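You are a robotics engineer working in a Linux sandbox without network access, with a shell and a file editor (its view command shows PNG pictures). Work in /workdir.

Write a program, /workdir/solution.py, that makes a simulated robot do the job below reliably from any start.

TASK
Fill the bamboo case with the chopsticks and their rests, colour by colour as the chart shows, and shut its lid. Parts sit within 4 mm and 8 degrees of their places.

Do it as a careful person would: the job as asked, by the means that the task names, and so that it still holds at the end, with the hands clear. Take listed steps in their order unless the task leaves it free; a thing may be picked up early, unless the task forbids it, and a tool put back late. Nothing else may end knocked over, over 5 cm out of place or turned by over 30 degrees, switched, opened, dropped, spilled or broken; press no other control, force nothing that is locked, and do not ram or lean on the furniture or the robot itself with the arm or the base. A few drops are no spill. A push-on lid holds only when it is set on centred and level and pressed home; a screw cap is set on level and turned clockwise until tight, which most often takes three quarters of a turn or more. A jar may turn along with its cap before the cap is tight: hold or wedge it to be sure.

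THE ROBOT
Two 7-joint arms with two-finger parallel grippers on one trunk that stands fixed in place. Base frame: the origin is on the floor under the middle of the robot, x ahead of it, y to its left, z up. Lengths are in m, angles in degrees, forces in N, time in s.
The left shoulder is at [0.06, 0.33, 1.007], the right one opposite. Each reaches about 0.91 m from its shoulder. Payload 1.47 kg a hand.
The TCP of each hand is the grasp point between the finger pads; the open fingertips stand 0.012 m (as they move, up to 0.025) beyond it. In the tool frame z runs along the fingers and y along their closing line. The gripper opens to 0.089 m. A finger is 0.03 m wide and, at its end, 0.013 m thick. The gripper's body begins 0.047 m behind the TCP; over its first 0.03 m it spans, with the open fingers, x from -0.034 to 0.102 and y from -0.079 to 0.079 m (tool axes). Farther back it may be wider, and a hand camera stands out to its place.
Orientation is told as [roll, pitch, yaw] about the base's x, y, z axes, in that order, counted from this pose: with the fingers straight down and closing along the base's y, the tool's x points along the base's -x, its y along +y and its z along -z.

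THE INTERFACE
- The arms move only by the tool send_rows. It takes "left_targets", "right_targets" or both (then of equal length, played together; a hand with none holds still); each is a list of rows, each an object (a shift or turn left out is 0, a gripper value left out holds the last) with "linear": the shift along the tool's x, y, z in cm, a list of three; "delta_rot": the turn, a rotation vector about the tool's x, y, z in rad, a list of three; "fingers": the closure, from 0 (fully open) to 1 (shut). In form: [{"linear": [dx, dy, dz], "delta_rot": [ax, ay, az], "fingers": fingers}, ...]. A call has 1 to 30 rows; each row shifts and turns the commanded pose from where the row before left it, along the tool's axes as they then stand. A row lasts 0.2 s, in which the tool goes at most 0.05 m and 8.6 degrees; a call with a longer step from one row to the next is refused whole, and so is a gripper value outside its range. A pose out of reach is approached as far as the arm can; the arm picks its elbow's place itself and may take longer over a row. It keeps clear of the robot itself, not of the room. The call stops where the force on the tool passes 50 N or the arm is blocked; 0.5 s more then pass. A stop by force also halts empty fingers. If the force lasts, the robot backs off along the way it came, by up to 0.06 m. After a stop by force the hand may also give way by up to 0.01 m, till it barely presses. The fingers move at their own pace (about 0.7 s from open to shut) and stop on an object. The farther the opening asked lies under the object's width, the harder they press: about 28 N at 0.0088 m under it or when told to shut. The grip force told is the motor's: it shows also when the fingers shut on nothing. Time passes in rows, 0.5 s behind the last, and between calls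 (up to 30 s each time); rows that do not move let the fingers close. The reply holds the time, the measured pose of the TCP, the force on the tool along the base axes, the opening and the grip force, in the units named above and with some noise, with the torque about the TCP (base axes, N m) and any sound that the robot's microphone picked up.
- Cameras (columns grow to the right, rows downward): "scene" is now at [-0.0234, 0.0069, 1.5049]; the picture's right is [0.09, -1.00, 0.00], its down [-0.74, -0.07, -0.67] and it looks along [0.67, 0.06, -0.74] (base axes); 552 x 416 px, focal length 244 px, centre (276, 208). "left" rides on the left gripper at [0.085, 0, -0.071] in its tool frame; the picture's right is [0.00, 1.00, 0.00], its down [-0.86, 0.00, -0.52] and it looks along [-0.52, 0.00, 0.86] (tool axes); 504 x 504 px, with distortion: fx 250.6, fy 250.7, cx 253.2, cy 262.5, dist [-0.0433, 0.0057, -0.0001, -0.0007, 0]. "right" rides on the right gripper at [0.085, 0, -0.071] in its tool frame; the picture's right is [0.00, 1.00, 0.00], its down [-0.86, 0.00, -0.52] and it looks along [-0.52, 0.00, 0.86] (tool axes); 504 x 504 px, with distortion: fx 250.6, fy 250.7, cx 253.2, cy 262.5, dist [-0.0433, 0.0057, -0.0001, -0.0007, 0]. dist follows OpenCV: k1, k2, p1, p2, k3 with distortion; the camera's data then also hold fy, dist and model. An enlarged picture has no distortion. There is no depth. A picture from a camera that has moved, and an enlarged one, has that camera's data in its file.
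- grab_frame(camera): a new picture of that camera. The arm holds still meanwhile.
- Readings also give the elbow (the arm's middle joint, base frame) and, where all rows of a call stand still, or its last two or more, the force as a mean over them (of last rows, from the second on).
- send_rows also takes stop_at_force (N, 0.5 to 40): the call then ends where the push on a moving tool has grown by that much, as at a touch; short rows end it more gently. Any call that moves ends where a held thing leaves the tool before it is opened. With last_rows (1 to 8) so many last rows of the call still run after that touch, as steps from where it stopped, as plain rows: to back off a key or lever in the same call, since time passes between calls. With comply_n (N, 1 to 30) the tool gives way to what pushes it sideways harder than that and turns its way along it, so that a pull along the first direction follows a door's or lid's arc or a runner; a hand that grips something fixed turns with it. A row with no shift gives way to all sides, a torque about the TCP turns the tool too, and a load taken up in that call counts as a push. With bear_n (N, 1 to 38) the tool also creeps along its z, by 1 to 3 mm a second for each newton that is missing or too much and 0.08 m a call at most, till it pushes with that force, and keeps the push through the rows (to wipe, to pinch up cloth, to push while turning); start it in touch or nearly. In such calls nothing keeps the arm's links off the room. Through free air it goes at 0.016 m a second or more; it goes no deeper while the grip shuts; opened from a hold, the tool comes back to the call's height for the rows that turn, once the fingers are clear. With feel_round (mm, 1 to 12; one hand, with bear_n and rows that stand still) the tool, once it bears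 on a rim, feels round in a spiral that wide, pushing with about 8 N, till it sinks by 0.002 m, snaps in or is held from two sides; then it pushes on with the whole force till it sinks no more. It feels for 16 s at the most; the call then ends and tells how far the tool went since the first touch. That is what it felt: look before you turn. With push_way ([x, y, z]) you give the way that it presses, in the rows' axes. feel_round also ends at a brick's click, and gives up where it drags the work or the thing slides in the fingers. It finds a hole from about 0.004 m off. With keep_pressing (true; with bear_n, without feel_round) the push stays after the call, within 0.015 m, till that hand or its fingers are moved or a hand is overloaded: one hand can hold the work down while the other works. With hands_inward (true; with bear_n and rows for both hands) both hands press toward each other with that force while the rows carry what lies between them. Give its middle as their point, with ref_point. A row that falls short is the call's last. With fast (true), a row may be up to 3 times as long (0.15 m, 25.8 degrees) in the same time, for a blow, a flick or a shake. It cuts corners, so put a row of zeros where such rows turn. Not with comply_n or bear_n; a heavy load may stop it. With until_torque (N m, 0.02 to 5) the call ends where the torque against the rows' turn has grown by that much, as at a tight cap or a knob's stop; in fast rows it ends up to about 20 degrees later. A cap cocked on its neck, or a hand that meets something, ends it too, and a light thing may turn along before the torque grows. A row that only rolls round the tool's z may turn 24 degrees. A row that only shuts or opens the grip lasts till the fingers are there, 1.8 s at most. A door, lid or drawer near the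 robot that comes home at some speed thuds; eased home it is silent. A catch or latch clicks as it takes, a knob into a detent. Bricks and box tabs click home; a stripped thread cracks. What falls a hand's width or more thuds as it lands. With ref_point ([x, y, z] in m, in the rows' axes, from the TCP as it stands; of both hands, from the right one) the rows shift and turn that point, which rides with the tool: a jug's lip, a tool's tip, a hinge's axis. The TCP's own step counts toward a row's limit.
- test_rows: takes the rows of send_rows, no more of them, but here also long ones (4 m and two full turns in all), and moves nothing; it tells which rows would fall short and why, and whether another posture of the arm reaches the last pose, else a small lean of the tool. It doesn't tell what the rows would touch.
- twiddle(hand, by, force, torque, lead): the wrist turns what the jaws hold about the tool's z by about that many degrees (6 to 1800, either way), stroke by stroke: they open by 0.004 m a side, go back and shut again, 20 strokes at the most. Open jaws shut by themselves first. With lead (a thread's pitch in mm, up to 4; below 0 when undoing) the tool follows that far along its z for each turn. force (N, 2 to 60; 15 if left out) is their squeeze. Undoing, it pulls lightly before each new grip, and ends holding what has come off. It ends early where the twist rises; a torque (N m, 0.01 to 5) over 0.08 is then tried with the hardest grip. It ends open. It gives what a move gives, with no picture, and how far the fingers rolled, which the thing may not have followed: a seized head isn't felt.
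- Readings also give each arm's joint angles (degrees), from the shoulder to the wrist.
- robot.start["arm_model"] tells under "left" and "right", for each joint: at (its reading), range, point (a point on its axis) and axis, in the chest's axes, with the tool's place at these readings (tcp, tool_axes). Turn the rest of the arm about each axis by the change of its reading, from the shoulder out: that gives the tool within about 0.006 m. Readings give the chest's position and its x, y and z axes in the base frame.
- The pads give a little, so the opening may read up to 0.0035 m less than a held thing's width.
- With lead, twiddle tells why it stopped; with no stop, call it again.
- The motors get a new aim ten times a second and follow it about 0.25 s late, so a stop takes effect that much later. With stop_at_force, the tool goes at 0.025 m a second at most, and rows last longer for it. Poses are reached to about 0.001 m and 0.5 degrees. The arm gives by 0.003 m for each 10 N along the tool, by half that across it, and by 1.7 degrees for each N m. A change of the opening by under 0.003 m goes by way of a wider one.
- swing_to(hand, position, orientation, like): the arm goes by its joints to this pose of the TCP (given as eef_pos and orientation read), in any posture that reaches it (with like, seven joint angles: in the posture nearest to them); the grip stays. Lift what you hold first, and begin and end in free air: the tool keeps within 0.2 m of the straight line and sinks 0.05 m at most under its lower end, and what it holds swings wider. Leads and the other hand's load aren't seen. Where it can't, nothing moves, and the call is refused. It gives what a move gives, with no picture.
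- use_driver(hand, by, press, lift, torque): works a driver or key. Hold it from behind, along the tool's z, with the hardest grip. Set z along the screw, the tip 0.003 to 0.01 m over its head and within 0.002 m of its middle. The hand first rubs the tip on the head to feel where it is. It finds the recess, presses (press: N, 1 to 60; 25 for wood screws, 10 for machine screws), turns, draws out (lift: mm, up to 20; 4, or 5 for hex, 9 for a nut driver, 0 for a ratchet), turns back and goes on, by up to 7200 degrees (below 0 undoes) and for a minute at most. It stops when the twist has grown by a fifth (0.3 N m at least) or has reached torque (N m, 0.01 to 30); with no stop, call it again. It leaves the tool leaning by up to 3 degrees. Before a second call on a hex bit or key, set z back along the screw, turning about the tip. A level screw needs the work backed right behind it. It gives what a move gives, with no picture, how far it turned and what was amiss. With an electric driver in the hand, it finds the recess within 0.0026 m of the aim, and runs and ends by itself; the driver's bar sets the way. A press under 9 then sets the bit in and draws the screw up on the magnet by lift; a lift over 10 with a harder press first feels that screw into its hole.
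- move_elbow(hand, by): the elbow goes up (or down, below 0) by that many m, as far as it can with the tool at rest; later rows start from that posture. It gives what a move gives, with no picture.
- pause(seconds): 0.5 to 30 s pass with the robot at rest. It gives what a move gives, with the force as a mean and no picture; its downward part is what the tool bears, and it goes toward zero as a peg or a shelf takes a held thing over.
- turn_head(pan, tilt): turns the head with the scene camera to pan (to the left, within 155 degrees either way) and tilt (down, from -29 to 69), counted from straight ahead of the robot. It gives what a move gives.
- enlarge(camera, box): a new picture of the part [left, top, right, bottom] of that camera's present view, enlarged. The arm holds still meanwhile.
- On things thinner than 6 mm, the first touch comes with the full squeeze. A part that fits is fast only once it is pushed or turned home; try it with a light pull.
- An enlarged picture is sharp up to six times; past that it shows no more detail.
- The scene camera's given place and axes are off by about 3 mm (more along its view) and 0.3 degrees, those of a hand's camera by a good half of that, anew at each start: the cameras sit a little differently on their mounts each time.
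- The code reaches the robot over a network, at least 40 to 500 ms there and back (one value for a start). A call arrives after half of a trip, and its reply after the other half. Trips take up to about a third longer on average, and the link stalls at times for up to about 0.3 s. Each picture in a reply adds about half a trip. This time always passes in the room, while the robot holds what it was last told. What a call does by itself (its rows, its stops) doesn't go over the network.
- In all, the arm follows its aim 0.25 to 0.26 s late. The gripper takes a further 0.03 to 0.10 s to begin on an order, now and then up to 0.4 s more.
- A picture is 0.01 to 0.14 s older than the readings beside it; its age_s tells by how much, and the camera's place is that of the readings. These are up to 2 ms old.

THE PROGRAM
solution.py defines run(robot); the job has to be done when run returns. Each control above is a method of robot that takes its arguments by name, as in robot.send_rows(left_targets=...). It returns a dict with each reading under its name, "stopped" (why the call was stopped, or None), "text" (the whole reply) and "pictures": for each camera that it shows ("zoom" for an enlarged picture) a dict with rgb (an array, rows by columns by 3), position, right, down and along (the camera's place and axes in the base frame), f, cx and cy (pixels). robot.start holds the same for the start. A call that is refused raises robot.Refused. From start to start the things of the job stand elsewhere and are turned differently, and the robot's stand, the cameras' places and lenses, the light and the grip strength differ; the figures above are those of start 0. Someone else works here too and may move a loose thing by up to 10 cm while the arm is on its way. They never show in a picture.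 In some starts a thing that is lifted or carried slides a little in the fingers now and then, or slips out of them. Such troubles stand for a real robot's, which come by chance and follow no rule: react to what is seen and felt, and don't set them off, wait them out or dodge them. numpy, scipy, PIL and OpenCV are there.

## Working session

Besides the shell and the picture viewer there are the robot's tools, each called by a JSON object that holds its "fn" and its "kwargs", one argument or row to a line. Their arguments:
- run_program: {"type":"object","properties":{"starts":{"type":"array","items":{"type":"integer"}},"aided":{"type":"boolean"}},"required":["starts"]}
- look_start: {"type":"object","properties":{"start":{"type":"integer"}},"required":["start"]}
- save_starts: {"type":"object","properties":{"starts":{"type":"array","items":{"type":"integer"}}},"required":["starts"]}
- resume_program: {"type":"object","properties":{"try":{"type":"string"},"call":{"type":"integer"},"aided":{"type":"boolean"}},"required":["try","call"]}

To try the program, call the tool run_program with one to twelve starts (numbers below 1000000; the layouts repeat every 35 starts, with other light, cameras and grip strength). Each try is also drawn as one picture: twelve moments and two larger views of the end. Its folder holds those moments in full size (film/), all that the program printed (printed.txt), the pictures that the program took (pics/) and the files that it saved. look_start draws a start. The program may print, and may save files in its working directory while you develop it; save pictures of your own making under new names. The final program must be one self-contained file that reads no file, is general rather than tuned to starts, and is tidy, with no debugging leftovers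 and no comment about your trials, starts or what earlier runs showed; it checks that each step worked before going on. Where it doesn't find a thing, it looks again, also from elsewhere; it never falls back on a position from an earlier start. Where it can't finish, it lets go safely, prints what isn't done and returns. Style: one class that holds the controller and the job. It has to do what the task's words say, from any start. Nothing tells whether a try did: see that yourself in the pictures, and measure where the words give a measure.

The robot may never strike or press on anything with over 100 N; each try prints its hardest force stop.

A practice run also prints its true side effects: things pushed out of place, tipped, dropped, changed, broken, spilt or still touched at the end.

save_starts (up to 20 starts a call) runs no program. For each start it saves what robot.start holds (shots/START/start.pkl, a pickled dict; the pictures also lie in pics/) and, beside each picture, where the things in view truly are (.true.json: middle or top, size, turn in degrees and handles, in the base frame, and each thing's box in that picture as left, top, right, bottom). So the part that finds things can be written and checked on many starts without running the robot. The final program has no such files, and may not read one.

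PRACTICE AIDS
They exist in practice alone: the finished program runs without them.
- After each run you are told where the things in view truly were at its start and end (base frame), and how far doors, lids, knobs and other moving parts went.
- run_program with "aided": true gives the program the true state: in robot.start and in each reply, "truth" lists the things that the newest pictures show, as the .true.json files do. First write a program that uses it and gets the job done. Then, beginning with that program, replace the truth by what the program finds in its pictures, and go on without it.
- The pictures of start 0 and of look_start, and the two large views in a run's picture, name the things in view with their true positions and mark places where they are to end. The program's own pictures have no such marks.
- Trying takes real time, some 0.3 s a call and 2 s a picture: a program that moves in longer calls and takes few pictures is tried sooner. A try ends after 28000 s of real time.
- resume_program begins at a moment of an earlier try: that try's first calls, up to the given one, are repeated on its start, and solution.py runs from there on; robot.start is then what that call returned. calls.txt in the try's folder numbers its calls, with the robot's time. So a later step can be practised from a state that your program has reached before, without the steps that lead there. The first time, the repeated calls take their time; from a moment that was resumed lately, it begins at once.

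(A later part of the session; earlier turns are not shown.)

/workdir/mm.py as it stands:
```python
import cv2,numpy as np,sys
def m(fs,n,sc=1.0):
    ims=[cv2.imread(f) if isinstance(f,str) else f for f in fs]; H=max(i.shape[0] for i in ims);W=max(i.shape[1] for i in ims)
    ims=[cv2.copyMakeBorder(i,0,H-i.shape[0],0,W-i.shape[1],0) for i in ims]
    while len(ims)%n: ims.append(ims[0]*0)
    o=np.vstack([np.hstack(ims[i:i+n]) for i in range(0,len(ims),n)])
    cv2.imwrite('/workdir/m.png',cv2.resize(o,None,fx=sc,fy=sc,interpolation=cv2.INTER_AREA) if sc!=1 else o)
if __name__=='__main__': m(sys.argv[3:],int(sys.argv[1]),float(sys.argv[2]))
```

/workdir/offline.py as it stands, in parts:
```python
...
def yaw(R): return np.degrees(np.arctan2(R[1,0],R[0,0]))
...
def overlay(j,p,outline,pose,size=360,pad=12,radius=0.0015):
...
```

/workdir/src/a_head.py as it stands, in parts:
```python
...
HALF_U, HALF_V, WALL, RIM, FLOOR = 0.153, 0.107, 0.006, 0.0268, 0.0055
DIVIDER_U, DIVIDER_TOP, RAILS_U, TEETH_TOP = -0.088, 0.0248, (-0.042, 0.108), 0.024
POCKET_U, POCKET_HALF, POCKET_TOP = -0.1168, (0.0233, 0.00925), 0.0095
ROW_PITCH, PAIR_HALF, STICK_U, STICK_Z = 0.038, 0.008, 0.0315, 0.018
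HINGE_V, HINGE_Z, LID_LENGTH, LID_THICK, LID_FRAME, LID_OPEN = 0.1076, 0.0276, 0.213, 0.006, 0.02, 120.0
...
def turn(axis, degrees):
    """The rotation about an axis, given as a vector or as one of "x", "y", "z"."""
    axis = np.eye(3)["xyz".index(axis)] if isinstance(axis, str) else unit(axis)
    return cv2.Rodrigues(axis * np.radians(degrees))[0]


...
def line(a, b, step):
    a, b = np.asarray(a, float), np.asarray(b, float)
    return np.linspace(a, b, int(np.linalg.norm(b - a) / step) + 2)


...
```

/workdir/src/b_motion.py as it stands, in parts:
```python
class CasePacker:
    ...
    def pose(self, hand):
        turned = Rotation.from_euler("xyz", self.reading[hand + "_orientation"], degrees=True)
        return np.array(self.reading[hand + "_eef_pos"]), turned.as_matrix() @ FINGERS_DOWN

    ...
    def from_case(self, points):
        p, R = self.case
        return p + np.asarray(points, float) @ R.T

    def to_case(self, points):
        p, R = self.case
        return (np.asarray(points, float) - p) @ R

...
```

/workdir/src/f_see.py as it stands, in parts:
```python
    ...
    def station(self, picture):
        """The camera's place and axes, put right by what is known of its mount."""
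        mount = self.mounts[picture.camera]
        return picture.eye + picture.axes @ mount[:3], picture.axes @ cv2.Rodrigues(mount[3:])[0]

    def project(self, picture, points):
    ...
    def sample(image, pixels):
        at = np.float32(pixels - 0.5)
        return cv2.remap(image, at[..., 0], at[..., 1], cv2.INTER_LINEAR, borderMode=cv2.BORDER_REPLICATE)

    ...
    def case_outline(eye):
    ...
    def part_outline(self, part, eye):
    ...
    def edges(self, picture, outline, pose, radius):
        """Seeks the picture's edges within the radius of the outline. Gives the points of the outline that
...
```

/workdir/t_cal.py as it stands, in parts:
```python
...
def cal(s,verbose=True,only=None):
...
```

View /workdir/m.png

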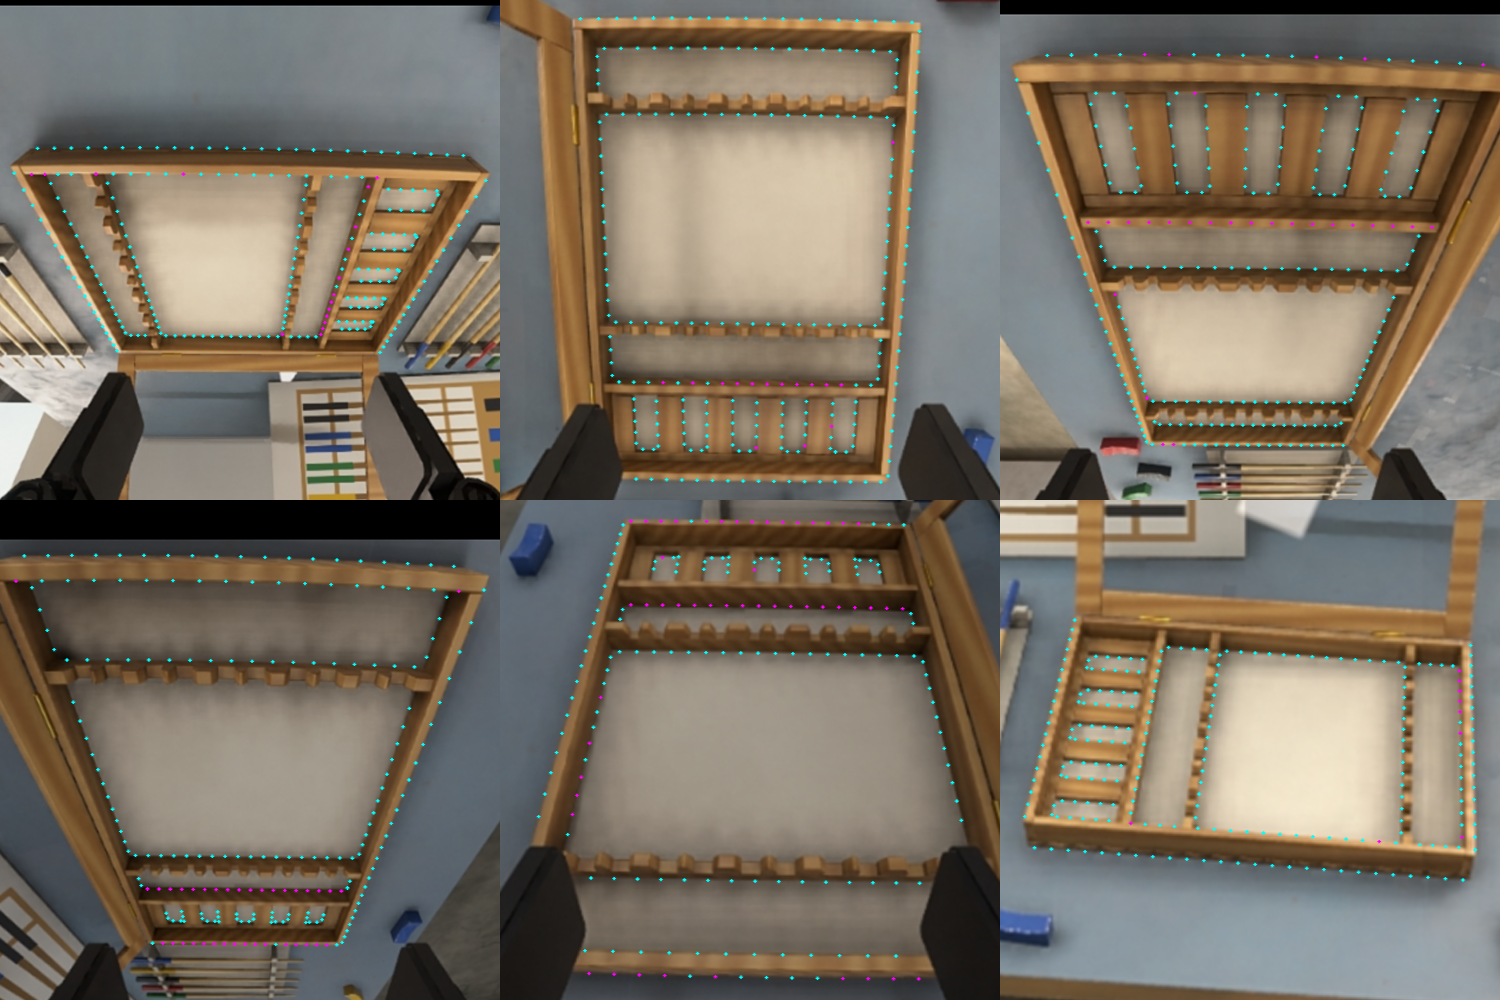

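```bash
cd /workdir; cat dev_b.py; nproc; free -g; cat runs/016_start76/truth.json | head -c 2500; ls runs/016_start76 runs/016_start76/pics | head -80
```

```text
import time
_LOG = open('log.txt', 'w')
def log(*a):
    print(*a, file=_LOG, flush=True)

def sound(r):
    return [l for l in r['text'].split('\n') if 'sound' in l.lower() or 'thud' in l.lower() or 'hear' in l.lower()]

class Dev(CasePacker):
    def truth(self, cam):
        r = self.robot.grab_frame(camera=cam)
        return r['truth']['things'] if isinstance(r['truth'], dict) else r['truth']
    def find(self, part, things, near):
        name = part.colour + (' chopstick' if part.kind == 'chopstick' else ' chopstick rest')
        c = [t for t in things if t['name'] == name]
        return min(c, key=lambda t: np.linalg.norm(np.array(t['centre']) - near)) if c else None
    def debug_held(self, part, hand):
        T = self.truth(hand); p, R = self.pose(hand); e = p + R @ part.in_hand[0]; ex = (R @ part.in_hand[1])[:, 0]
        t = self.find(part, T, e)
        if t: log('  held: true-exp (case axes)', np.round(1000 * (np.array(t['centre']) - e) @ self.case[1], 1), 'yaw', t['yaw'], '%.1f' % np.degrees(np.arctan2(ex[1], ex[0])), 'tilt', t['tilt'], t['foot_top_z'])

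def run(robot):
    j = Dev(robot); j.table = 0.74
    things = robot.start['truth']
    things = things['things'] if isinstance(things, dict) else things
    import json; json.dump(things, open('truth.json', 'w'))
    for t in things:
        c = np.array(t['centre']); R = turn('z', t['yaw'])
        if 'case' in t['name']: j.case = (np.array([c[0], c[1], 0.74]), R)
        else:
            kind = 'rest' if t['name'].endswith('rest') else 'chopstick'; c[2] = 0.7485 if kind == 'rest' else 0.758
            j.parts.append(Record(kind=kind, colour=t['name'].split()[0], pose=(c, R)))
            if kind == 'chopstick':
                for e in (-1, 1): j.fixtures.append(j.balls(c + line((e * RACK_RAIL, -0.014, 0.003), (e * RACK_RAIL, 0.014, 0.003), 0.004) @ R.T, 0.003))
    log(len(j.parts)); j.unfold('left'); j.unfold('right'); log(j.reading['left_joint angles'], j.reading['right_joint angles'])
    import pickle
    D = {}
    def keep(name, pic, hand=None):
        pic = dict(pic); pic['hand'] = hand and (j.pose(hand), j.opening(hand)); D[name] = pic
    keep('scene', robot.grab_frame(camera='scene')['pictures']['scene'])
    k = 0
    for top in (20, 130):
        for left in (60, 184, 308):
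            keep('tile%d' % k, robot.enlarge(camera='scene', box=[left, top + 20, left + 184, top + 159])['pictures']['zoom']); k += 1
    for hand in HANDS:
        c = j.from_case([0, -0.01, 0.01])
        V = [v for v in j.viewpoints(hand, c, 0.27) if j.to_case(v[0] + v[1] @ HAND_CAMERA)[1] < 0.08]
        log(hand, len(V))
        ch = [max(V, key=lambda v: -(v[1] @ turn('y', -21))[2, 2])]
        while len(ch) < 4: ch.append(max(V, key=lambda v: min(angle_between(v[1], w[1]) + 300 * np.linalg.norm(v[0] + v[1] @ HAND_CAMERA - w[0] - w[1] @ HAND_CAMERA) for w in ch)))
        ch.sort(key=lambda v: j.heading(hand, v)[1])
        for k, v in enumerate(ch):
            ok = j.travel(hand, v); log(' view', ok, j.reading[hand + '_joint angles'])
            keep('%s_cal%d' % (hand, k), robot.grab_frame(camera=hand)['pictures'][hand], hand)
        mine = [p for p in j.parts if (p.pose[0][1] > j.case[0][1]) == (hand == 'left')]
        for i, p in enumerate([p for p in mine if p.kind == 'rest'] + [p for p in mine if p.kind != 'rest'][:2]):
            balls = j.obstacles(without=p)
            for g in j.grips(p):
                pk = j.best_pick(hand, p, g, balls)
                if pk: break
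            else: continue
            pose = j.hand_pose(p.pose, g, pk.roll); a = j.backed(pose, 0.05)
            sides = [(a[0] + s * 0.05 * a[1][:, 1] - 0.02 * a[1][:, 2], a[1]) for s in (-1, 1)]
            b = max(sides, key=lambda v: j.clearance(hand, v, 0.03, balls))
            for k, v in enumerate((b, a)):
                ok = j.travel(hand, v, opening=pk.opening); log(' part', p.colour, p.kind, ok, j.reading[hand + '_joint angles'])
                keep('%s_%s_%s_%d' % (hand, p.colour, p.kind, k), robot.grab_frame(camera=hand)['pictures'][hand], hand)
        j.park(hand); log(' park', j.reading[hand + '_joint angles'])
    pickle.dump(D, open('data.pkl', 'wb'))
2
               total        used        free      shared  buff/cache   available
Mem:               3           0           3           0           0           3
Swap:              0           0           0
[{"name": "bamboo case", "centre": [0.707, 0.041, 0.753], "size": [0.306, 0.214, 0.027], "yaw": -91.0, "tilt": 0, "foot_top_z": [0.74, 0.767]}, {"name": "red chopstick rest", "centre": [0.556, -0.147, 0.748], "size": [0.044, 0.016, 0.017], "yaw": -179.0, "tilt": 0, "foot_top_z": [0.74, 0.757]}, {"name": "red chopstick", "centre": [0.75, 0.333, 0.758], "size": [0.225, 0.007, 0.007], "yaw": 0.0, "tilt": 0, "foot_top_z": [0.754, 0.761]}, {"name": "red chopstick", "centre": [0.75, -0.235, 0.758], "size": [0.225, 0.007, 0.007], "yaw": 180.0, "tilt": 0, "foot_top_z": [0.754, 0.761]}, {"name": "yellow chopstick rest", "centre": [0.543, 0.381, 0.748], "size": [0.044, 0.016, 0.017], "yaw": 124.0, "tilt": 0, "foot_top_z": [0.74, 0.757]}, {"name": "yellow chopstick", "centre": [0.75, 0.277, 0.758], "size": [0.225, 0.007, 0.007], "yaw": 0.0, "tilt": 0, "foot_top_z": [0.754, 0.761]}, {"name": "yellow chopstick",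 "centre": [0.75, -0.291, 0.758], "size": [0.225, 0.007, 0.007], "yaw": 180.0, "tilt": 0, "foot_top_z": [0.754, 0.761]}, {"name": "green chopstick rest", "centre": [0.544, -0.282, 0.748], "size": [0.044, 0.016, 0.017], "yaw": 29.0, "tilt": 0, "foot_top_z": [0.74, 0.757]}, {"name": "green chopstick", "centre": [0.75, 0.361, 0.758], "size": [0.225, 0.007, 0.007], "yaw": 0.0, "tilt": 0, "foot_top_z": [0.754, 0.761]}, {"name": "green chopstick", "centre": [0.75, -0.263, 0.758], "size": [0.225, 0.007, 0.007], "yaw": 180.0, "tilt": 0, "foot_top_z": [0.754, 0.761]}, {"name": "blue chopstick rest", "centre": [0.528, 0.188, 0.748], "size": [0.044, 0.016, 0.017], "yaw": -95.0, "tilt": 0, "foot_top_z": [0.74, 0.757]}, {"name": "blue chopstick", "centre": [0.75, 0.249, 0.758], "size": [0.225, 0.007, 0.007], "yaw": 0.0, "tilt": 0, "foot_top_z": [0.754, 0.761]}, {"name": "blue chopstick", "centre": [0.75, -0.207, 0.758], "size": [0.225, 0.007, 0.007], "yaw": 180.0, "tilt": 0, "foot_top_z": [0.754, 0.761]}, {"name": "black chopstick rest", "centre": [0.582, -0.215, 0.748], "size": [0.044, 0.016, 0.017], "yaw": -16.0, "tilt": 0, "foot_top_z": [0.74, 0.757]}, {"name": "black chopstick", "centre": [0.75, 0.305, 0.758], "size": [0.225, 0.007, 0.007], "yaw": 0.0, "tilt": 0, "foot_top_z": [0.754, 0.761]}, {"name": "black chopstick", "centre": [0.75, -0.179, 0.758], "size": [0.225, 0.007, 0.007], "yaw": 180.0, "tilt": 0, "foot_top_z": [0.754, 0.761]}]runs/016_start76:
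calls.txt
data.pkl
film
film.png
log.txt
pics
printed.txt
solution.py
truth.json

runs/016_start76/pics:
000_left.json
000_left.png
000_right.json
000_right.png
000_scene.json
000_scene.png
005_scene.json
005_scene.png
006_zoom.json
006_zoom.png
007_zoom.json
007_zoom.png
008_zoom.json
008_zoom.png
009_zoom.json
009_zoom.png
010_zoom.json
010_zoom.png
011_zoom.json
011_zoom.png
014_left.json
014_left.png
016_left.json
016_left.png
019_left.json
019_left.png
021_left.json
021_left.png
024_left.json
024_left.png
026_left.json
026_left.png
029_left.json
029_left.png
031_left.json
031_left.png
033_left.json
033_left.png
036_left.json
036_left.png
038_left.json
038_left.png
040_left.json
040_left.png
045_right.json
045_right.png
047_right.json
047_right.png
050_right.json
050_right.png
052_right.json
052_right.png
055_right.json
055_right.png
057_right.json
057_right.png
060_right.json
060_right.png
062_right.json
062_right.png
066_right.json
066_right.png
068_right.json
068_right.png
071_right.json
071_right.png
073_right.json
073_right.png
```

```bash
cd /workdir; cat > t_res.py <<'E'
from t_cal import *
from collections import defaultdict
R_=defaultdict(list)
for s in (54,76,119,133):
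    j,S,P=cal(s,verbose=False)
    for k,p in list(P.items())+[('cal',S)]:
        if 'cal' not in k: continue
        e=j.to_case(j.station(p)[0])
        for piece in j.case_outline(e):
            pts,g,mi=j.edges(p,lambda eye:[piece],j.case,0.004)
            if len(mi)<2 or np.isnan(mi).mean()>0.5: continue
            ok=~np.isnan(mi); gl=g[ok]@j.case[1]
            a=piece[0][0]; ax=0 if abs(piece[1][1])>0.5 else 1
            name=('u' if ax==0 else 'v', round(a[ax]*1000,1), round(a[2]*1000,1), int(piece[2][ax]))
            R_[name]+= [(gl[i,ax],gl[i,2],mi[ok][i]) for i in range(ok.sum())]
for n in sorted(R_):
    A=np.array(R_[n]); w=np.ones(len(A))
    for it in range(8):
        x=np.linalg.solve((A[:,:2].T*w)@A[:,:2]+np.eye(2)*1e4,A[:,:2].T@(w*A[:,2])); r=A[:,2]-A[:,:2]@x; w=1/(1+(r/0.5)**2)
    print(n,len(A),'shift %.2f dz %.2f'%tuple(x*1000),'plain %.2f'%(1000*np.median(A[:,2]/A[:,0])),'rms px %.2f'%np.median(abs(r)))
E
python t_res.py
```

```text
('u', np.float64(-153.0), np.float64(0.0), 0) 49 shift 0.55 dz -4.08 plain 0.15 rms px 0.33
('u', np.float64(-153.0), np.float64(26.8), 0) 597 shift -0.10 dz -0.13 plain 0.04 rms px 0.23
('u', np.float64(-140.1), np.float64(5.5), 0) 318 shift -0.06 dz 0.54 plain -0.46 rms px 0.14
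('u', np.float64(-140.1), np.float64(9.5), 0) 38 shift -0.07 dz -0.82 plain -0.21 rms px 0.20
('u', np.float64(-93.5), np.float64(5.5), 0) 60 shift -0.29 dz 0.12 plain -0.25 rms px 0.11
('u', np.float64(-85.0), np.float64(5.5), 0) 530 shift 3.65 dz 0.49 plain 3.31 rms px 0.12
('u', np.float64(-85.0), np.float64(24.8), 0) 108 shift -1.80 dz -2.05 plain -2.58 rms px 0.21
('u', np.float64(-45.0), np.float64(5.5), 0) 108 shift 0.21 dz -0.18 plain 0.11 rms px 0.07
('u', np.float64(-39.0), np.float64(5.5), 0) 530 shift -0.04 dz 0.34 plain -0.23 rms px 0.15
('u', np.float64(105.0), np.float64(5.5), 0) 404 shift 0.14 dz -0.01 plain 0.15 rms px 0.13
('u', np.float64(111.0), np.float64(5.5), 0) 226 shift -0.47 dz -0.89 plain -0.20 rms px 0.16
('u', np.float64(147.0), np.float64(5.5), 0) 420 shift 0.04 dz 0.35 plain 0.23 rms px 0.14
('u', np.float64(147.0), np.float64(26.8), 0) 175 shift 0.15 dz 0.21 plain 0.11 rms px 0.22
('u', np.float64(153.0), np.float64(0.0), 0) 163 shift -0.34 dz -0.09 plain -0.35 rms px 0.22
('u', np.float64(153.0), np.float64(26.8), 0) 455 shift 0.10 dz -0.17 plain -0.01 rms px 0.14
('v', np.float64(-107.0), np.float64(0.0), 0) 357 shift 0.19 dz 0.05 plain 0.22 rms px 0.12
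('v', np.float64(-107.0), np.float64(26.8), 0) 552 shift -0.03 dz 0.12 plain -0.09 rms px 0.09
('v', np.float64(-101.0), np.float64(5.5), 0) 394 shift -0.03 dz 0.21 plain -0.12 rms px 0.19
('v', np.float64(-101.0), np.float64(26.8), 0) 272 shift -0.10 dz -0.39 plain -0.20 rms px 0.25
('v', np.float64(-85.2), np.float64(5.5), 0) 82 shift 0.32 dz 1.17 plain -0.02 rms px 0.13
('v', np.float64(-85.2), np.float64(9.5), 0) 62 shift 0.14 dz -0.37 plain -0.04 rms px 0.18
('v', np.float64(-66.8), np.float64(5.5), 0) 57 shift -0.19 dz 0.29 plain -0.04 rms px 0.09
('v', np.float64(-66.8), np.float64(9.5), 0) 91 shift -0.34 dz -0.45 plain -0.20 rms px 0.22
('v', np.float64(-47.2), np.float64(5.5), 0) 82 shift 0.26 dz 0.46 plain 0.19 rms px 0.15
('v', np.float64(-47.2), np.float64(9.5), 0) 62 shift 0.23 dz -0.58 plain -0.10 rms px 0.10
('v', np.float64(-28.7), np.float64(5.5), 0) 59 shift -0.02 dz -0.04 plain -0.10 rms px 0.10
('v', np.float64(-28.7), np.float64(9.5), 0) 87 shift 0.31 dz 1.90 plain 0.16 rms px 0.22
('v', np.float64(-9.2), np.float64(5.5), 0) 29 shift 0.47 dz 1.40 plain 0.17 rms px 0.25
('v', np.float64(-9.2), np.float64(9.5), 0) 119 shift 0.22 dz -0.63 plain -0.14 rms px 0.24
('v', np.float64(9.2), np.float64(5.5), 0) 128 shift -0.52 dz 0.90 plain -0.22 rms px 0.13
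('v', np.float64(9.2), np.float64(9.5), 0) 12 shift -0.28 dz 0.05 plain -0.31 rms px 0.10
('v', np.float64(28.7), np.float64(5.5), 0) 11 shift -0.32 dz 1.47 plain -0.40 rms px 0.09
('v', np.float64(28.7), np.float64(9.5), 0) 141 shift 0.11 dz -0.80 plain -0.24 rms px 0.24
('v', np.float64(47.2), np.float64(5.5), 0) 136 shift -0.39 dz 0.61 plain -0.17 rms px 0.12
('v', np.float64(47.2), np.float64(9.5), 0) 4 shift -0.11 dz 0.01 plain -0.19 rms px 0.08
('v', np.float64(66.8), np.float64(5.5), 0) 3 shift -0.09 dz 0.01 plain -0.18 rms px 0.21
('v', np.float64(66.8), np.float64(9.5), 0) 149 shift -0.08 dz -0.15 plain -0.19 rms px 0.14
('v', np.float64(85.2), np.float64(5.5), 0) 136 shift -0.20 dz 0.43 plain 0.01 rms px 0.12
('v', np.float64(85.2), np.float64(9.5), 0) 4 shift -0.46 dz 0.02 plain -0.41 rms px 0.09
('v', np.float64(101.0), np.float64(5.5), 0) 640 shift -0.08 dz 0.29 plain 0.09 rms px 0.14
('v', np.float64(101.0), np.float64(26.8), 0) 19 shift -0.25 dz 0.01 plain -0.28 rms px 0.30
```

```bash
cd /workdir; grep -E "chopstick|ok |held|at drop" runs/013_start3/log.txt | cut -c1-170; grep -E "chopstick|ok |held|at drop" runs/012_start3/log.txt | cut -c1-170 | head -50
```

```text
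red chopstick 1 left cost 1.2 pitch 0 rolls 0 14 h 1.0 clock 12.2
  held: true-exp (case axes) [-0.3 -0.2  0.2] yaw -90.0 -90.0 tilt 14 [0.782, 0.791]
  at drop [ 0.1 -0.4  1.2] None [-0.2, 0.7, 0.1] 0.0061
  ok True (array([0.5, 2. , 0. ]), -90.0, 0, [0.754, 0.761])
red chopstick -1 right cost 2.6 pitch 0 rolls 0 28 h 2.5 clock 41.2
  held: true-exp (case axes) [ 1.2 -0.2  0.1] yaw -90.0 -89.9 tilt 28 [0.783, 0.793]
  at drop [0.8 0.9 0.5] None [-0.1, 0.4, 0.2] 0.006
  ok True (array([0.5, 1. , 0. ]), -90.0, 45, [0.753, 0.763])
  held: true-exp (case axes) [ 0.4 -0.1  0.4] yaw -90.0 -90.0 tilt 8 [0.775, 0.794]
  at drop [-0.5  0.6  0.3] None [-0.2, 0.1, -0.8] 0.016
  ok True (array([-0.2,  0. , -1. ]), -90.0, 0, [0.745, 0.762])
yellow chopstick 1 left cost 0.5 pitch 0 rolls 0 0 h 1.0 clock 111.1
  held: true-exp (case axes) [-0.2  0.9  0.7] yaw -90.0 -89.8 tilt 0 [0.784, 0.791]
  at drop [0.2 0.3 1.4] None [1.7, -0.5, 2.7] 0.0059
  ok True (array([0.5, 1. , 0. ]), -90.0, 0, [0.754, 0.761])
yellow chopstick -1 right cost 2.6 pitch 0 rolls 0 28 h 2.5 clock 137.3
  ok False (array([ 0.5, 17. ,  0. ]), -90.0, 0, [0.754, 0.761])
  held: true-exp (case axes) [-0.1  0.8  0.4] yaw -90.0 -90.0 tilt 0 [0.774, 0.791]
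  at drop [0.2 0.1 0.1] None [0.1, 0.0, -0.1] 0.0158
  ok True (array([-0.2,  1. , -1. ]), -90.0, 0, [0.745, 0.762])
green chopstick 1 left cost 0.5 pitch 0 rolls 0 0 h 1.0 clock 190.3
  held: true-exp (case axes) [-0.   0.1 -0.2] yaw -89.0 -89.7 tilt 0 [0.784, 0.791]
  at drop [0.5 0.  1.2] stopped in row 2 (left hand): the force on the tool changed by as much as was asked; the commanded pose now lies on the row's line, as far along a
  ok True (array([0.5, 1. , 0. ]), -90.0, 0, [0.754, 0.761])
green chopstick -1 right cost 2.7 pitch 0 rolls 0 28 h 2.5 clock 215.7
  ok False (array([ 0.5, 17. ,  0. ]), -90.0, 0, [0.754, 0.761])
  held: true-exp (case axes) [ 0.2  0.8 -0.2] yaw -90.0 -90.5 tilt 0 [0.776, 0.793]
  at drop [ 0.8 -0.  -0.1] None [0.4, 0.0, -0.2] 0.0161
  ok True (array([-0.2,  1. , -1. ]), -90.0, 0, [0.745, 0.762])
blue chopstick 1 left cost 0.5 pitch 0 rolls 0 0 h 1.0 clock 276.1
  held: true-exp (case axes) [-0.1 -0.3 -0.3] yaw -90.0 -90.1 tilt 0 [0.784, 0.791]
  at drop [ 0.7 -0.3  3.7] stopped in row 2 (left hand): the force on the tool changed by as much as was asked; the commanded pose now lies on the row's line, as far alon
  ok True (array([ 0.5, -0. ,  3. ]), -89.0, 2, [0.753, 0.768])
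blue chopstick -1 right cost 2.8 pitch 0 rolls 0 21 h 4.0 clock 301.6
  held: true-exp (case axes) [ 0.5 -0.8 -0.8] yaw -90.0 -90.0 tilt 20 [0.785, 0.794]
  at drop [-0.3 -0.2  1. ] stopped in row 2 (right hand): the force on the tool changed by as much as was asked; the commanded pose now lies on the row's line, as far alo
  ok True (array([0.5, 1. , 3. ]), -89.0, 2, [0.753, 0.768])
  held: true-exp (case axes) [ 0.1  0.9 -1.7] yaw -90.0 -90.0 tilt 0 [0.772, 0.789]
  at drop [1.1 0.3 1.9] stopped in row 2 (left hand): the force on the tool changed by as much as was asked; the commanded pose now lies on the row's line, as far along a
  ok True (array([-0.2,  2. , -1. ]), -90.0, 0, [0.745, 0.762])
black chopstick 1 left cost 0.5 pitch 0 rolls 0 0 h 1.0 clock 371.7
  held: true-exp (case axes) [-0.  -0.2  0.5] yaw -90.0 -89.7 tilt 0 [0.784, 0.791]
  at drop [0.7 0.1 2.3] stopped in row 2 (left hand): the force on the tool changed by as much as was asked; the commanded pose now lies on the row's line, as far along a
  ok True (array([0.5, 1. , 3. ]), -89.0, 2, [0.753, 0.768])
black chopstick -1 right cost 7.3 pitch 0 rolls -10 7 h 7.0 clock 396.9
  held: true-exp (case axes) [-0.4  0.4  0.3] yaw -90.0 -89.8 tilt 16 [0.789, 0.799]
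  at drop [ 0.4  0.1 -0.9] None [0.0, -0.5, 0.0] 0.0063
  ok True (array([-0.5,  2. ,  3. ]), -90.0, 2, [0.753, 0.768])
  held: true-exp (case axes) [-0.6  0.6 -0.2] yaw -90.0 -90.0 tilt 0 [0.776, 0.793]
  at drop [ 0.1 -0.2  0.3] None [0.3, -0.5, 0.4] 0.016
  ok True (array([-0.2, -1. , -1. ]), -90.0, 0, [0.745, 0.762])
red chopstick 1 left cost 1.2 pitch 0 rolls 0 14 h 1.0 clock 0.0
  ok False (array([236.5,  21. ,   0. ]), 180.0, 0, [0.754, 0.761])
red chopstick -1 right cost 2.6 pitch 0 rolls 0 28 h 2.5 clock 22.3
  ok False (array([236.5,  37. ,   0. ]), 180.0, 0, [0.754, 0.761])
  held: true-exp (case axes) [-0.5  0.8  0.5] yaw -90.0 -90.3 tilt 8 [0.758, 0.777]
  at drop [-0.3 -0.1  0.8] None [-0.8, -0.7, 1.6] 0.016
  ok True (array([-0.2,  1. , -1. ]), -90.0, 0, [0.745, 0.762])
yellow chopstick 1 left cost 0.5 pitch 0 rolls 0 0 h 1.0 clock 63.9
  held: true-exp (case axes) [-0.1 -0.9 -0.5] yaw -90.0 -89.9 tilt 0 [0.767, 0.775]
  at drop [ 0.4 -1.  -0.4] None [2.3, 0.1, 1.8] 0.0062
  ok True (array([ 1.5, -0. ,  0. ]), -90.0, 0, [0.754, 0.761])
yellow chopstick -1 right cost 2.6 pitch 0 rolls 0 28 h 2.5 clock 95.4
  ok False (array([ 1.5, 16. ,  0. ]), -90.0, 0, [0.754, 0.761])
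  held: true-exp (case axes) [0.  0.5 0.3] yaw -90.0 -89.6 tilt 1 [0.757, 0.774]
  at drop [ 0.1 -1.   1.2] None [0.2, -0.2, -1.2] 0.016
  ok True (array([ 0.8, -0. , -1. ]), -90.0, 0, [0.745, 0.762])
green chopstick 1 left cost 0.5 pitch 0 rolls 0 0 h 1.0 clock 132.6
  held: true-exp (case axes) [ 0.4  0.2 -0.2] yaw -90.0 -89.7 tilt 0 [0.767, 0.775]
  at drop [0.2 0.8 1.2] stopped in row 4 (left hand): the force on the tool changed by as much as was asked; the commanded pose now lies on the row's line, as far along a
  ok True (array([-0.5,  1. ,  3. ]), -90.0, 2, [0.753, 0.768])
green chopstick -1 right cost 2.7 pitch 0 rolls 0 28 h 2.5 clock 162.2
  ok False (array([-0.5, 17. ,  3. ]), -90.0, 2, [0.753, 0.768])
  held: true-exp (case axes) [ 0.3 -1.6 -1.1] yaw -90.0 -90.2 tilt 0 [0.756, 0.774]
  at drop [-0.1  0.3  0.8] stopped in row 4 (left hand): the force on the tool changed by as much as was asked; the commanded pose now lies on the row's line, as far alon
  ok True (array([-0.2, -1. , -1. ]), -90.0, 0, [0.745, 0.762])
blue chopstick 1 left cost 0.5 pitch 0 rolls 0 0 h 1.0 clock 208.9
  held: true-exp (case axes) [ 0.3 -0.1  0. ] yaw -90.0 -89.9 tilt 0 [0.767, 0.775]
  at drop [-0.4 -0.9 -0.5] None [0.2, -0.1, 0.0] 0.0061
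  ok True (array([ 1.5, -0. ,  0. ]), -90.0, 0, [0.754, 0.761])
blue chopstick -1 right cost 2.8 pitch 0 rolls 0 21 h 4.0 clock 232.8
  ok False (array([ 1.5, 16. ,  0. ]), -90.0, 0, [0.754, 0.761])
  held: true-exp (case axes) [ 0.3 -0.8 -0.5] yaw -90.0 -90.2 tilt 0 [0.757, 0.774]
  at drop [-0.4 -0.6 -0.3] None [-0.9, -0.6, -0.4] 0.0161
  ok True (array([ 0.8, -1. , -1. ]), -90.0, 0, [0.745, 0.762])
black chopstick 1 left cost 0.5 pitch 0 rolls 0 0 h 1.0 clock 273.9
  held: true-exp (case axes) [ 0.3  0.2 -0.2] yaw -90.0 -89.9 tilt 0 [0.766, 0.774]
  at drop [-0.5 -0.2  0.3] None [1.1, -0.2, 0.6] 0.0059
  ok True (array([0.5, 0. , 0. ]), -90.0, 0, [0.754, 0.761])
black chopstick -1 right cost 7.3 pitch 0 rolls -10 7 h 7.0 clock 303.6
  ok False (array([ 0.5, 16. ,  0. ]), -90.0, 0, [0.754, 0.761])
  held: true-exp (case axes) [-0.3  0.  -1.2] yaw -90.0 -90.0 tilt 0 [0.757, 0.774]
  at drop [0.  0.6 1.1] None [-0.4, -1.8, 0.0] 0.0159
  ok True (array([-1.2,  0. , -1. ]), -90.0, 0, [0.745, 0.762])
```

```bash
cd /workdir; cat > t_div.py <<'E'
from t_cal import *
ims=[]
for s,keys in ((76,('left_cal1','left_cal3','right_cal2')),(54,('left_cal0','left_cal1','right_cal1'))):
    j,S,P=cal(s,verbose=False)
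    for k in keys:
        p=P[k]; e=j.to_case(j.station(p)[0]); print(k,e*1000)
        u,v=np.meshgrid(np.arange(-110,-30,0.16)/1000,np.arange(-30,30,0.16)/1000)
        im=j.sample(p.rgb,j.project(p,j.from_case(np.stack([u,v,u*0+0.0248],-1)))).astype(np.uint8)[:,:,::-1].copy()
        for x in (-91,-87.5,-85,-81.5,-45,-39): cv2.line(im,(int((x+110)/0.16),0),(int((x+110)/0.16),40),(255,255,0),1)
        ims.append(im)
m(ims,3)
E
python t_div.py
```

```text
left_cal1 [  2.72 -10.43 278.92]
left_cal3 [-175.    -13.34  215.19]
right_cal2 [172.32  -6.47 212.85]
left_cal0 [ -1.05  -8.05 279.08]
left_cal1 [ 73.8   44.45 264.05]
right_cal1 [  99.96 -151.27  217.28]
```

View /workdir/m.png

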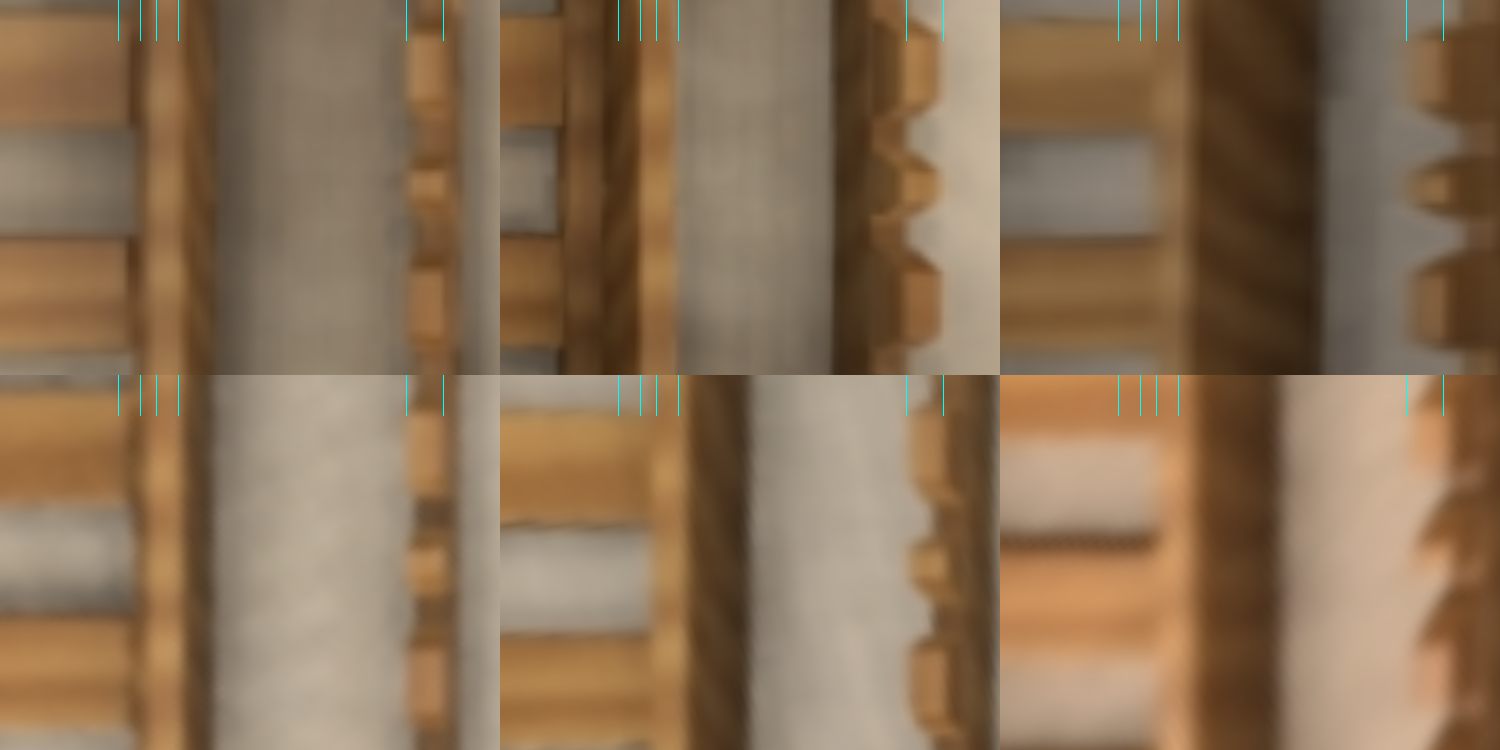

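```bash
cd /workdir; sed -i 's/DIVIDER_U, DIVIDER_TOP, RAILS_U, TEETH_TOP = -0.088, 0.0248/DIVIDER_U, DIVIDER_TOP, RAILS_U, TEETH_TOP = -0.0844, 0.0248/; s/0.038, 0.008, 0.0315, 0.018/0.038, 0.008, 0.0328, 0.018/' src/a_head.py
cat > t_part.py <<'E'
from t_cal import *
rng=np.random.default_rng(0); ims=[]
for s in (54,76,119,133):
    j,S,P=cal(s,verbose=True)
    for k in P:
        if not k.endswith('_1') : continue
        hand,col,kind,_=k.split('_'); pics=[P[k[:-1]+'0'],P[k]]
        part=min([p for p in j.parts if p.kind==kind and p.colour==col],key=lambda p:np.linalg.norm(p.pose[0]-P[k].hand[0][0]))
        out=lambda eye:j.part_outline(part,eye); res=[]
        for rep in range(3):
            p0=(part.pose[0]+rng.normal(0,0.002,3)*[1,1,0.5],turn('z',rng.normal(0,1 if kind=='chopstick' else 5))@part.pose[1])
            lee=(0.01,0.01,0.005,0,0.05,0.1) if kind=='chopstick' else (0.01,0.01,0.003,0,0,0.3)
            q,sh=j.fit(pics+[S],out,p0,lee,(0.007,0.005,0.003,0.002,0.001,0.001))
            res.append('%s %.1f'%(np.round(1000*(q[0]-part.pose[0])@part.pose[1],1),(yaw(q[1])-yaw(part.pose[1])+180)%360-180))
        print('  ',k[:-2].ljust(24),' | '.join(res),sh[:,0],sh[:,1])
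        if s==76: ims+=[overlay(j,p,out,q,250) for p in pics+[S]]
m(ims,6)
E
python t_part.py
```

```text
54 1.8s [544.26 247.1  739.61] -170.40 [0.98 1.   0.91 0.93 0.99 0.95 0.98 0.92 0.93]
    scene [-1.16 -2.67 -3.8 ] [-0.13 -0.01 -0.21]
    left [ 0.25 -0.8   0.23] [-0.    0.2  -0.13]
    right [0.58 0.69 1.13] [0.28 0.06 0.15]
   left_yellow_rest         [-0.4 -1.  -0.5] 0.3 | [-0.4 -1.  -0.5] 0.3 | [-0.4 -1.  -0.5] 0.3 [0.75 0.93 0.75] [48. 56. 48.]
   left_blue_rest           [-0.1 -0.7 -0.7] 0.6 | [-0.1 -0.7 -0.7] 0.6 | [-0.1 -0.7 -0.7] 0.6 [0.94 0.79 0.65] [48. 56. 48.]
   left_red_chopstick       [-0.6  0.4  0.5] 0.1 | [-0.6  0.4  0.5] 0.1 | [-0.6  0.3  0.5] 0.1 [0.71 0.86 0.9 ] [49. 71. 71.]
   left_yellow_chopstick    [-0.8  0.3  0.7] 0.1 | [-0.8  0.3  0.7] 0.1 | [-0.8  0.3  0.7] 0.1 [0.82 0.93 0.94] [50. 71. 71.]
   right_red_rest           [ 2.1  1.3 -1.9] 1.5 | [ 2.1  1.3 -1.9] 1.5 | [ 2.1  1.3 -1.9] 1.5 [0.9  0.45 0.88] [48. 56. 48.]
   right_green_rest         [ 1.4 -0.3 -1.5] 0.2 | [ 1.4 -0.3 -1.6] 0.2 | [ 1.4 -0.3 -1.6] 0.2 [0.94 0.66 0.46] [48. 56. 48.]
   right_black_rest         [ 0.9  0.1 -0.8] -0.2 | [ 1.   0.1 -0.9] -0.3 | [ 1.   0.1 -0.8] -0.2 [0.73 0.64 0.75] [48. 56. 48.]
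   right_red_chopstick      [ 0.5 -0.2 -0.2] 0.0 | [ 0.5 -0.2 -0.2] 0.0 | [ 0.5 -0.2 -0.2] 0.1 [1.   0.76 0.56] [44. 71. 71.]
   right_yellow_chopstick   [ 0.5 -0.4 -0.5] 0.3 | [ 0.5 -0.4 -0.5] 0.2 | [ 0.5 -0.4 -0.4] 0.2 [0.72 0.87 0.7 ] [47. 71. 71.]
76 1.8s [708.23  41.18 739.51] -91.16 [0.97 0.97 0.97 0.94 0.92 0.98 0.86 0.98 0.93]
    scene [-1.67 -0.34 -0.04] [-0.03 -0.02  0.17]
    left [ 0.06 -1.85  0.39] [ 0.22 -0.14  0.14]
    right [-0.22  1.46  4.15] [0.01 0.05 0.12]
   left_yellow_rest         [-0.5 -0.8  0.8] 0.1 | [-0.5 -0.8  0.9] 0.1 | [-0.5 -0.8  0.9] 0.1 [0.52 0.45 1.  ] [48. 56. 48.]
   left_blue_rest           [ 0.2  0.9 -1.5] -0.1 | [ 0.2  0.9 -1.5] -0.1 | [ 0.2  0.9 -1.5] -0.1 [0.62 0.89 0.67] [48. 56. 48.]
   left_red_chopstick       [ 0.7 -0.1  0.5] -0.3 | [ 0.7 -0.1  0.5] -0.3 | [ 0.7 -0.1  0.5] -0.3 [0.86 0.97 0.94] [56. 71. 71.]
   left_yellow_chopstick    [ 0.3 -0.2 -0.1] -0.2 | [ 0.3 -0.2 -0.1] -0.2 | [ 0.3 -0.2 -0.1] -0.2 [0.98 0.96 0.93] [56. 71. 71.]
   right_red_rest           [-0.4 -0.6 -1.9] 0.1 | [-0.4 -0.6 -1.9] 0.1 | [-0.4 -0.6 -1.9] 0.0 [0.81 0.98 0.77] [48. 56. 48.]
   right_green_rest         [ 1.2 -0.  -1.8] 0.8 | [ 1.2  0.  -1.8] 0.8 | [ 1.3  0.  -1.9] 0.8 [0.85 0.57 0.54] [48. 56. 48.]
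   right_black_rest         [ 1.9  0.4 -0.8] -0.0 | [ 1.9  0.4 -0.8] -0.0 | [ 1.9  0.4 -0.9] -0.0 [0.79 0.75 0.5 ] [48. 56. 48.]
   right_red_chopstick      [-0.4  0.1 -1.1] -0.3 | [-0.4  0.1 -1.1] -0.3 | [-0.4  0.1 -1.1] -0.3 [0.81 0.75 0.72] [47. 71. 71.]
   right_yellow_chopstick   [-1.2 -0.1 -1.2] -0.1 | [-1.2 -0.1 -1.2] -0.1 | [-1.2 -0.1 -1.2] -0.1 [0.58 0.89 0.59] [48. 71. 71.]
119 1.5s [531.9  246.97 739.41] -89.54 [0.97 0.94 0.96 0.94 0.94 0.98 0.92 0.96 0.94]
    scene [ 0.17 -0.35  2.54] [-0.13  0.27  0.04]
    left [-1.69  0.78 -0.09] [-0.06  0.13 -0.27]
    right [-2.73  1.78  2.94] [-0.02 -0.07 -0.1 ]
   left_yellow_rest         [ 0.7 -0.2 -1.6] 0.2 | [ 0.7 -0.2 -1.6] 0.2 | [ 0.7 -0.2 -1.6] 0.1 [0.79 0.98 0.75] [48. 56. 48.]
   left_blue_rest           [ 0.6 -0.4 -1.3] 0.0 | [ 0.6 -0.4 -1.3] 0.0 | [ 0.6 -0.3 -1.4] 0.0 [0.92 0.66 0.77] [48. 56. 48.]
   left_red_chopstick       [-0.3 -0.2 -0.4] 0.1 | [-0.3 -0.2 -0.4] 0.1 | [-0.3 -0.2 -0.4] 0.1 [0.83 0.85 0.66] [41. 71. 71.]
   left_yellow_chopstick    [-0.4 -0.1 -0.2] 0.2 | [-0.4 -0.1 -0.2] 0.2 | [-0.4 -0.1 -0.2] 0.2 [0.65 0.99 0.86] [49. 71. 71.]
   right_red_rest           [ 2.1  1.3 -6.9] 0.2 | [ 1.9  1.1 -6.4] 0.3 | [ 2.1  1.3 -6.9] 0.2 [0.98 0.   0.75] [48. 56. 48.]
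   right_green_rest         [-0.  -0.3 -0.8] -0.0 | [-0.  -0.3 -0.9] -0.0 | [ 0.  -0.2 -0.9] -0.1 [0.73 0.75 0.65] [48. 56. 48.]
   right_black_rest         [ 1.3  0.3 -0.4] 0.3 | [ 1.3  0.3 -0.4] 0.3 | [ 1.3  0.3 -0.4] 0.3 [0.79 0.77 0.38] [48. 56. 48.]
   right_red_chopstick      [ 0.9  0.2 -0.5] 0.2 | [ 0.9  0.2 -0.5] 0.2 | [ 0.9  0.2 -0.5] 0.2 [1.   0.97 0.59] [47. 71. 71.]
   right_yellow_chopstick   [ 0.3  0.2 -1.1] 0.3 | [ 0.3  0.2 -1.1] 0.3 | [ 0.3  0.2 -1.1] 0.3 [0.92 0.75 0.65] [48. 71. 71.]
133 1.5s [497.9  153.18 739.81] -91.55 [0.93 0.97 0.95 0.97 0.89 0.95 0.85 0.98 0.99]
    scene [-3.09 -1.03 -2.66] [-0.16  0.06  0.21]
    left [-0.45 -1.01  1.52] [ 0.04 -0.24 -0.08]
    right [ 0.2  -0.45  0.72] [0.02 0.01 0.08]
   left_yellow_rest         [ 0.5 -1.4 -0. ] 0.5 | [ 0.5 -1.4 -0. ] 0.5 | [ 0.5 -1.4 -0. ] 0.5 [0.62 0.88 0.92] [48. 56. 48.]
   left_blue_rest           [ 1.9  0.1 -0.8] -0.5 | [ 1.9  0.1 -0.8] -0.5 | [ 2.   0.1 -0.9] -0.5 [0.94 0.57 0.88] [48. 56. 48.]
   left_red_chopstick       [-0.1  1.   0.2] -0.1 | [-0.1  1.   0.2] -0.1 | [-0.1  1.   0.2] -0.1 [0.82 0.96 0.8 ] [45. 71. 71.]
   left_yellow_chopstick    [-0.2  1.   0.2] -0.1 | [-0.2  1.   0.2] -0.1 | [-0.2  1.   0.2] -0.1 [0.96 0.99 0.85] [51. 71. 71.]
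   right_red_rest           [ 0.4 -1.1 -0. ] -0.5 | [ 0.4 -1.1 -0. ] -0.5 | [ 0.4 -1.1 -0. ] -0.4 [0.88 0.88 0.9 ] [48. 56. 48.]
   right_green_rest         [-0.2 -0.8 -2. ] 0.2 | [-0.2 -0.8 -2. ] 0.2 | [-0.3 -0.8 -2. ] 0.2 [0.79 0.86 0.69] [48. 56. 48.]
   right_black_rest         [1.1 1.6 0.3] 1.5 | [1.1 1.6 0.3] 1.5 | [1.1 1.6 0.3] 1.5 [0.73 0.57 0.48] [48. 56. 48.]
   right_red_chopstick      [-0.1 -0.9  0.3] 0.0 | [-0.1 -0.9  0.3] 0.0 | [-0.1 -0.9  0.3] 0.0 [0.73 0.94 0.83] [48. 71. 71.]
   right_yellow_chopstick   [ 0.1 -0.9  0.4] 0.1 | [ 0.1 -0.9  0.4] 0.1 | [ 0.1 -0.9  0.4] 0.1 [0.71 0.83 0.87] [49. 71. 71.]
```

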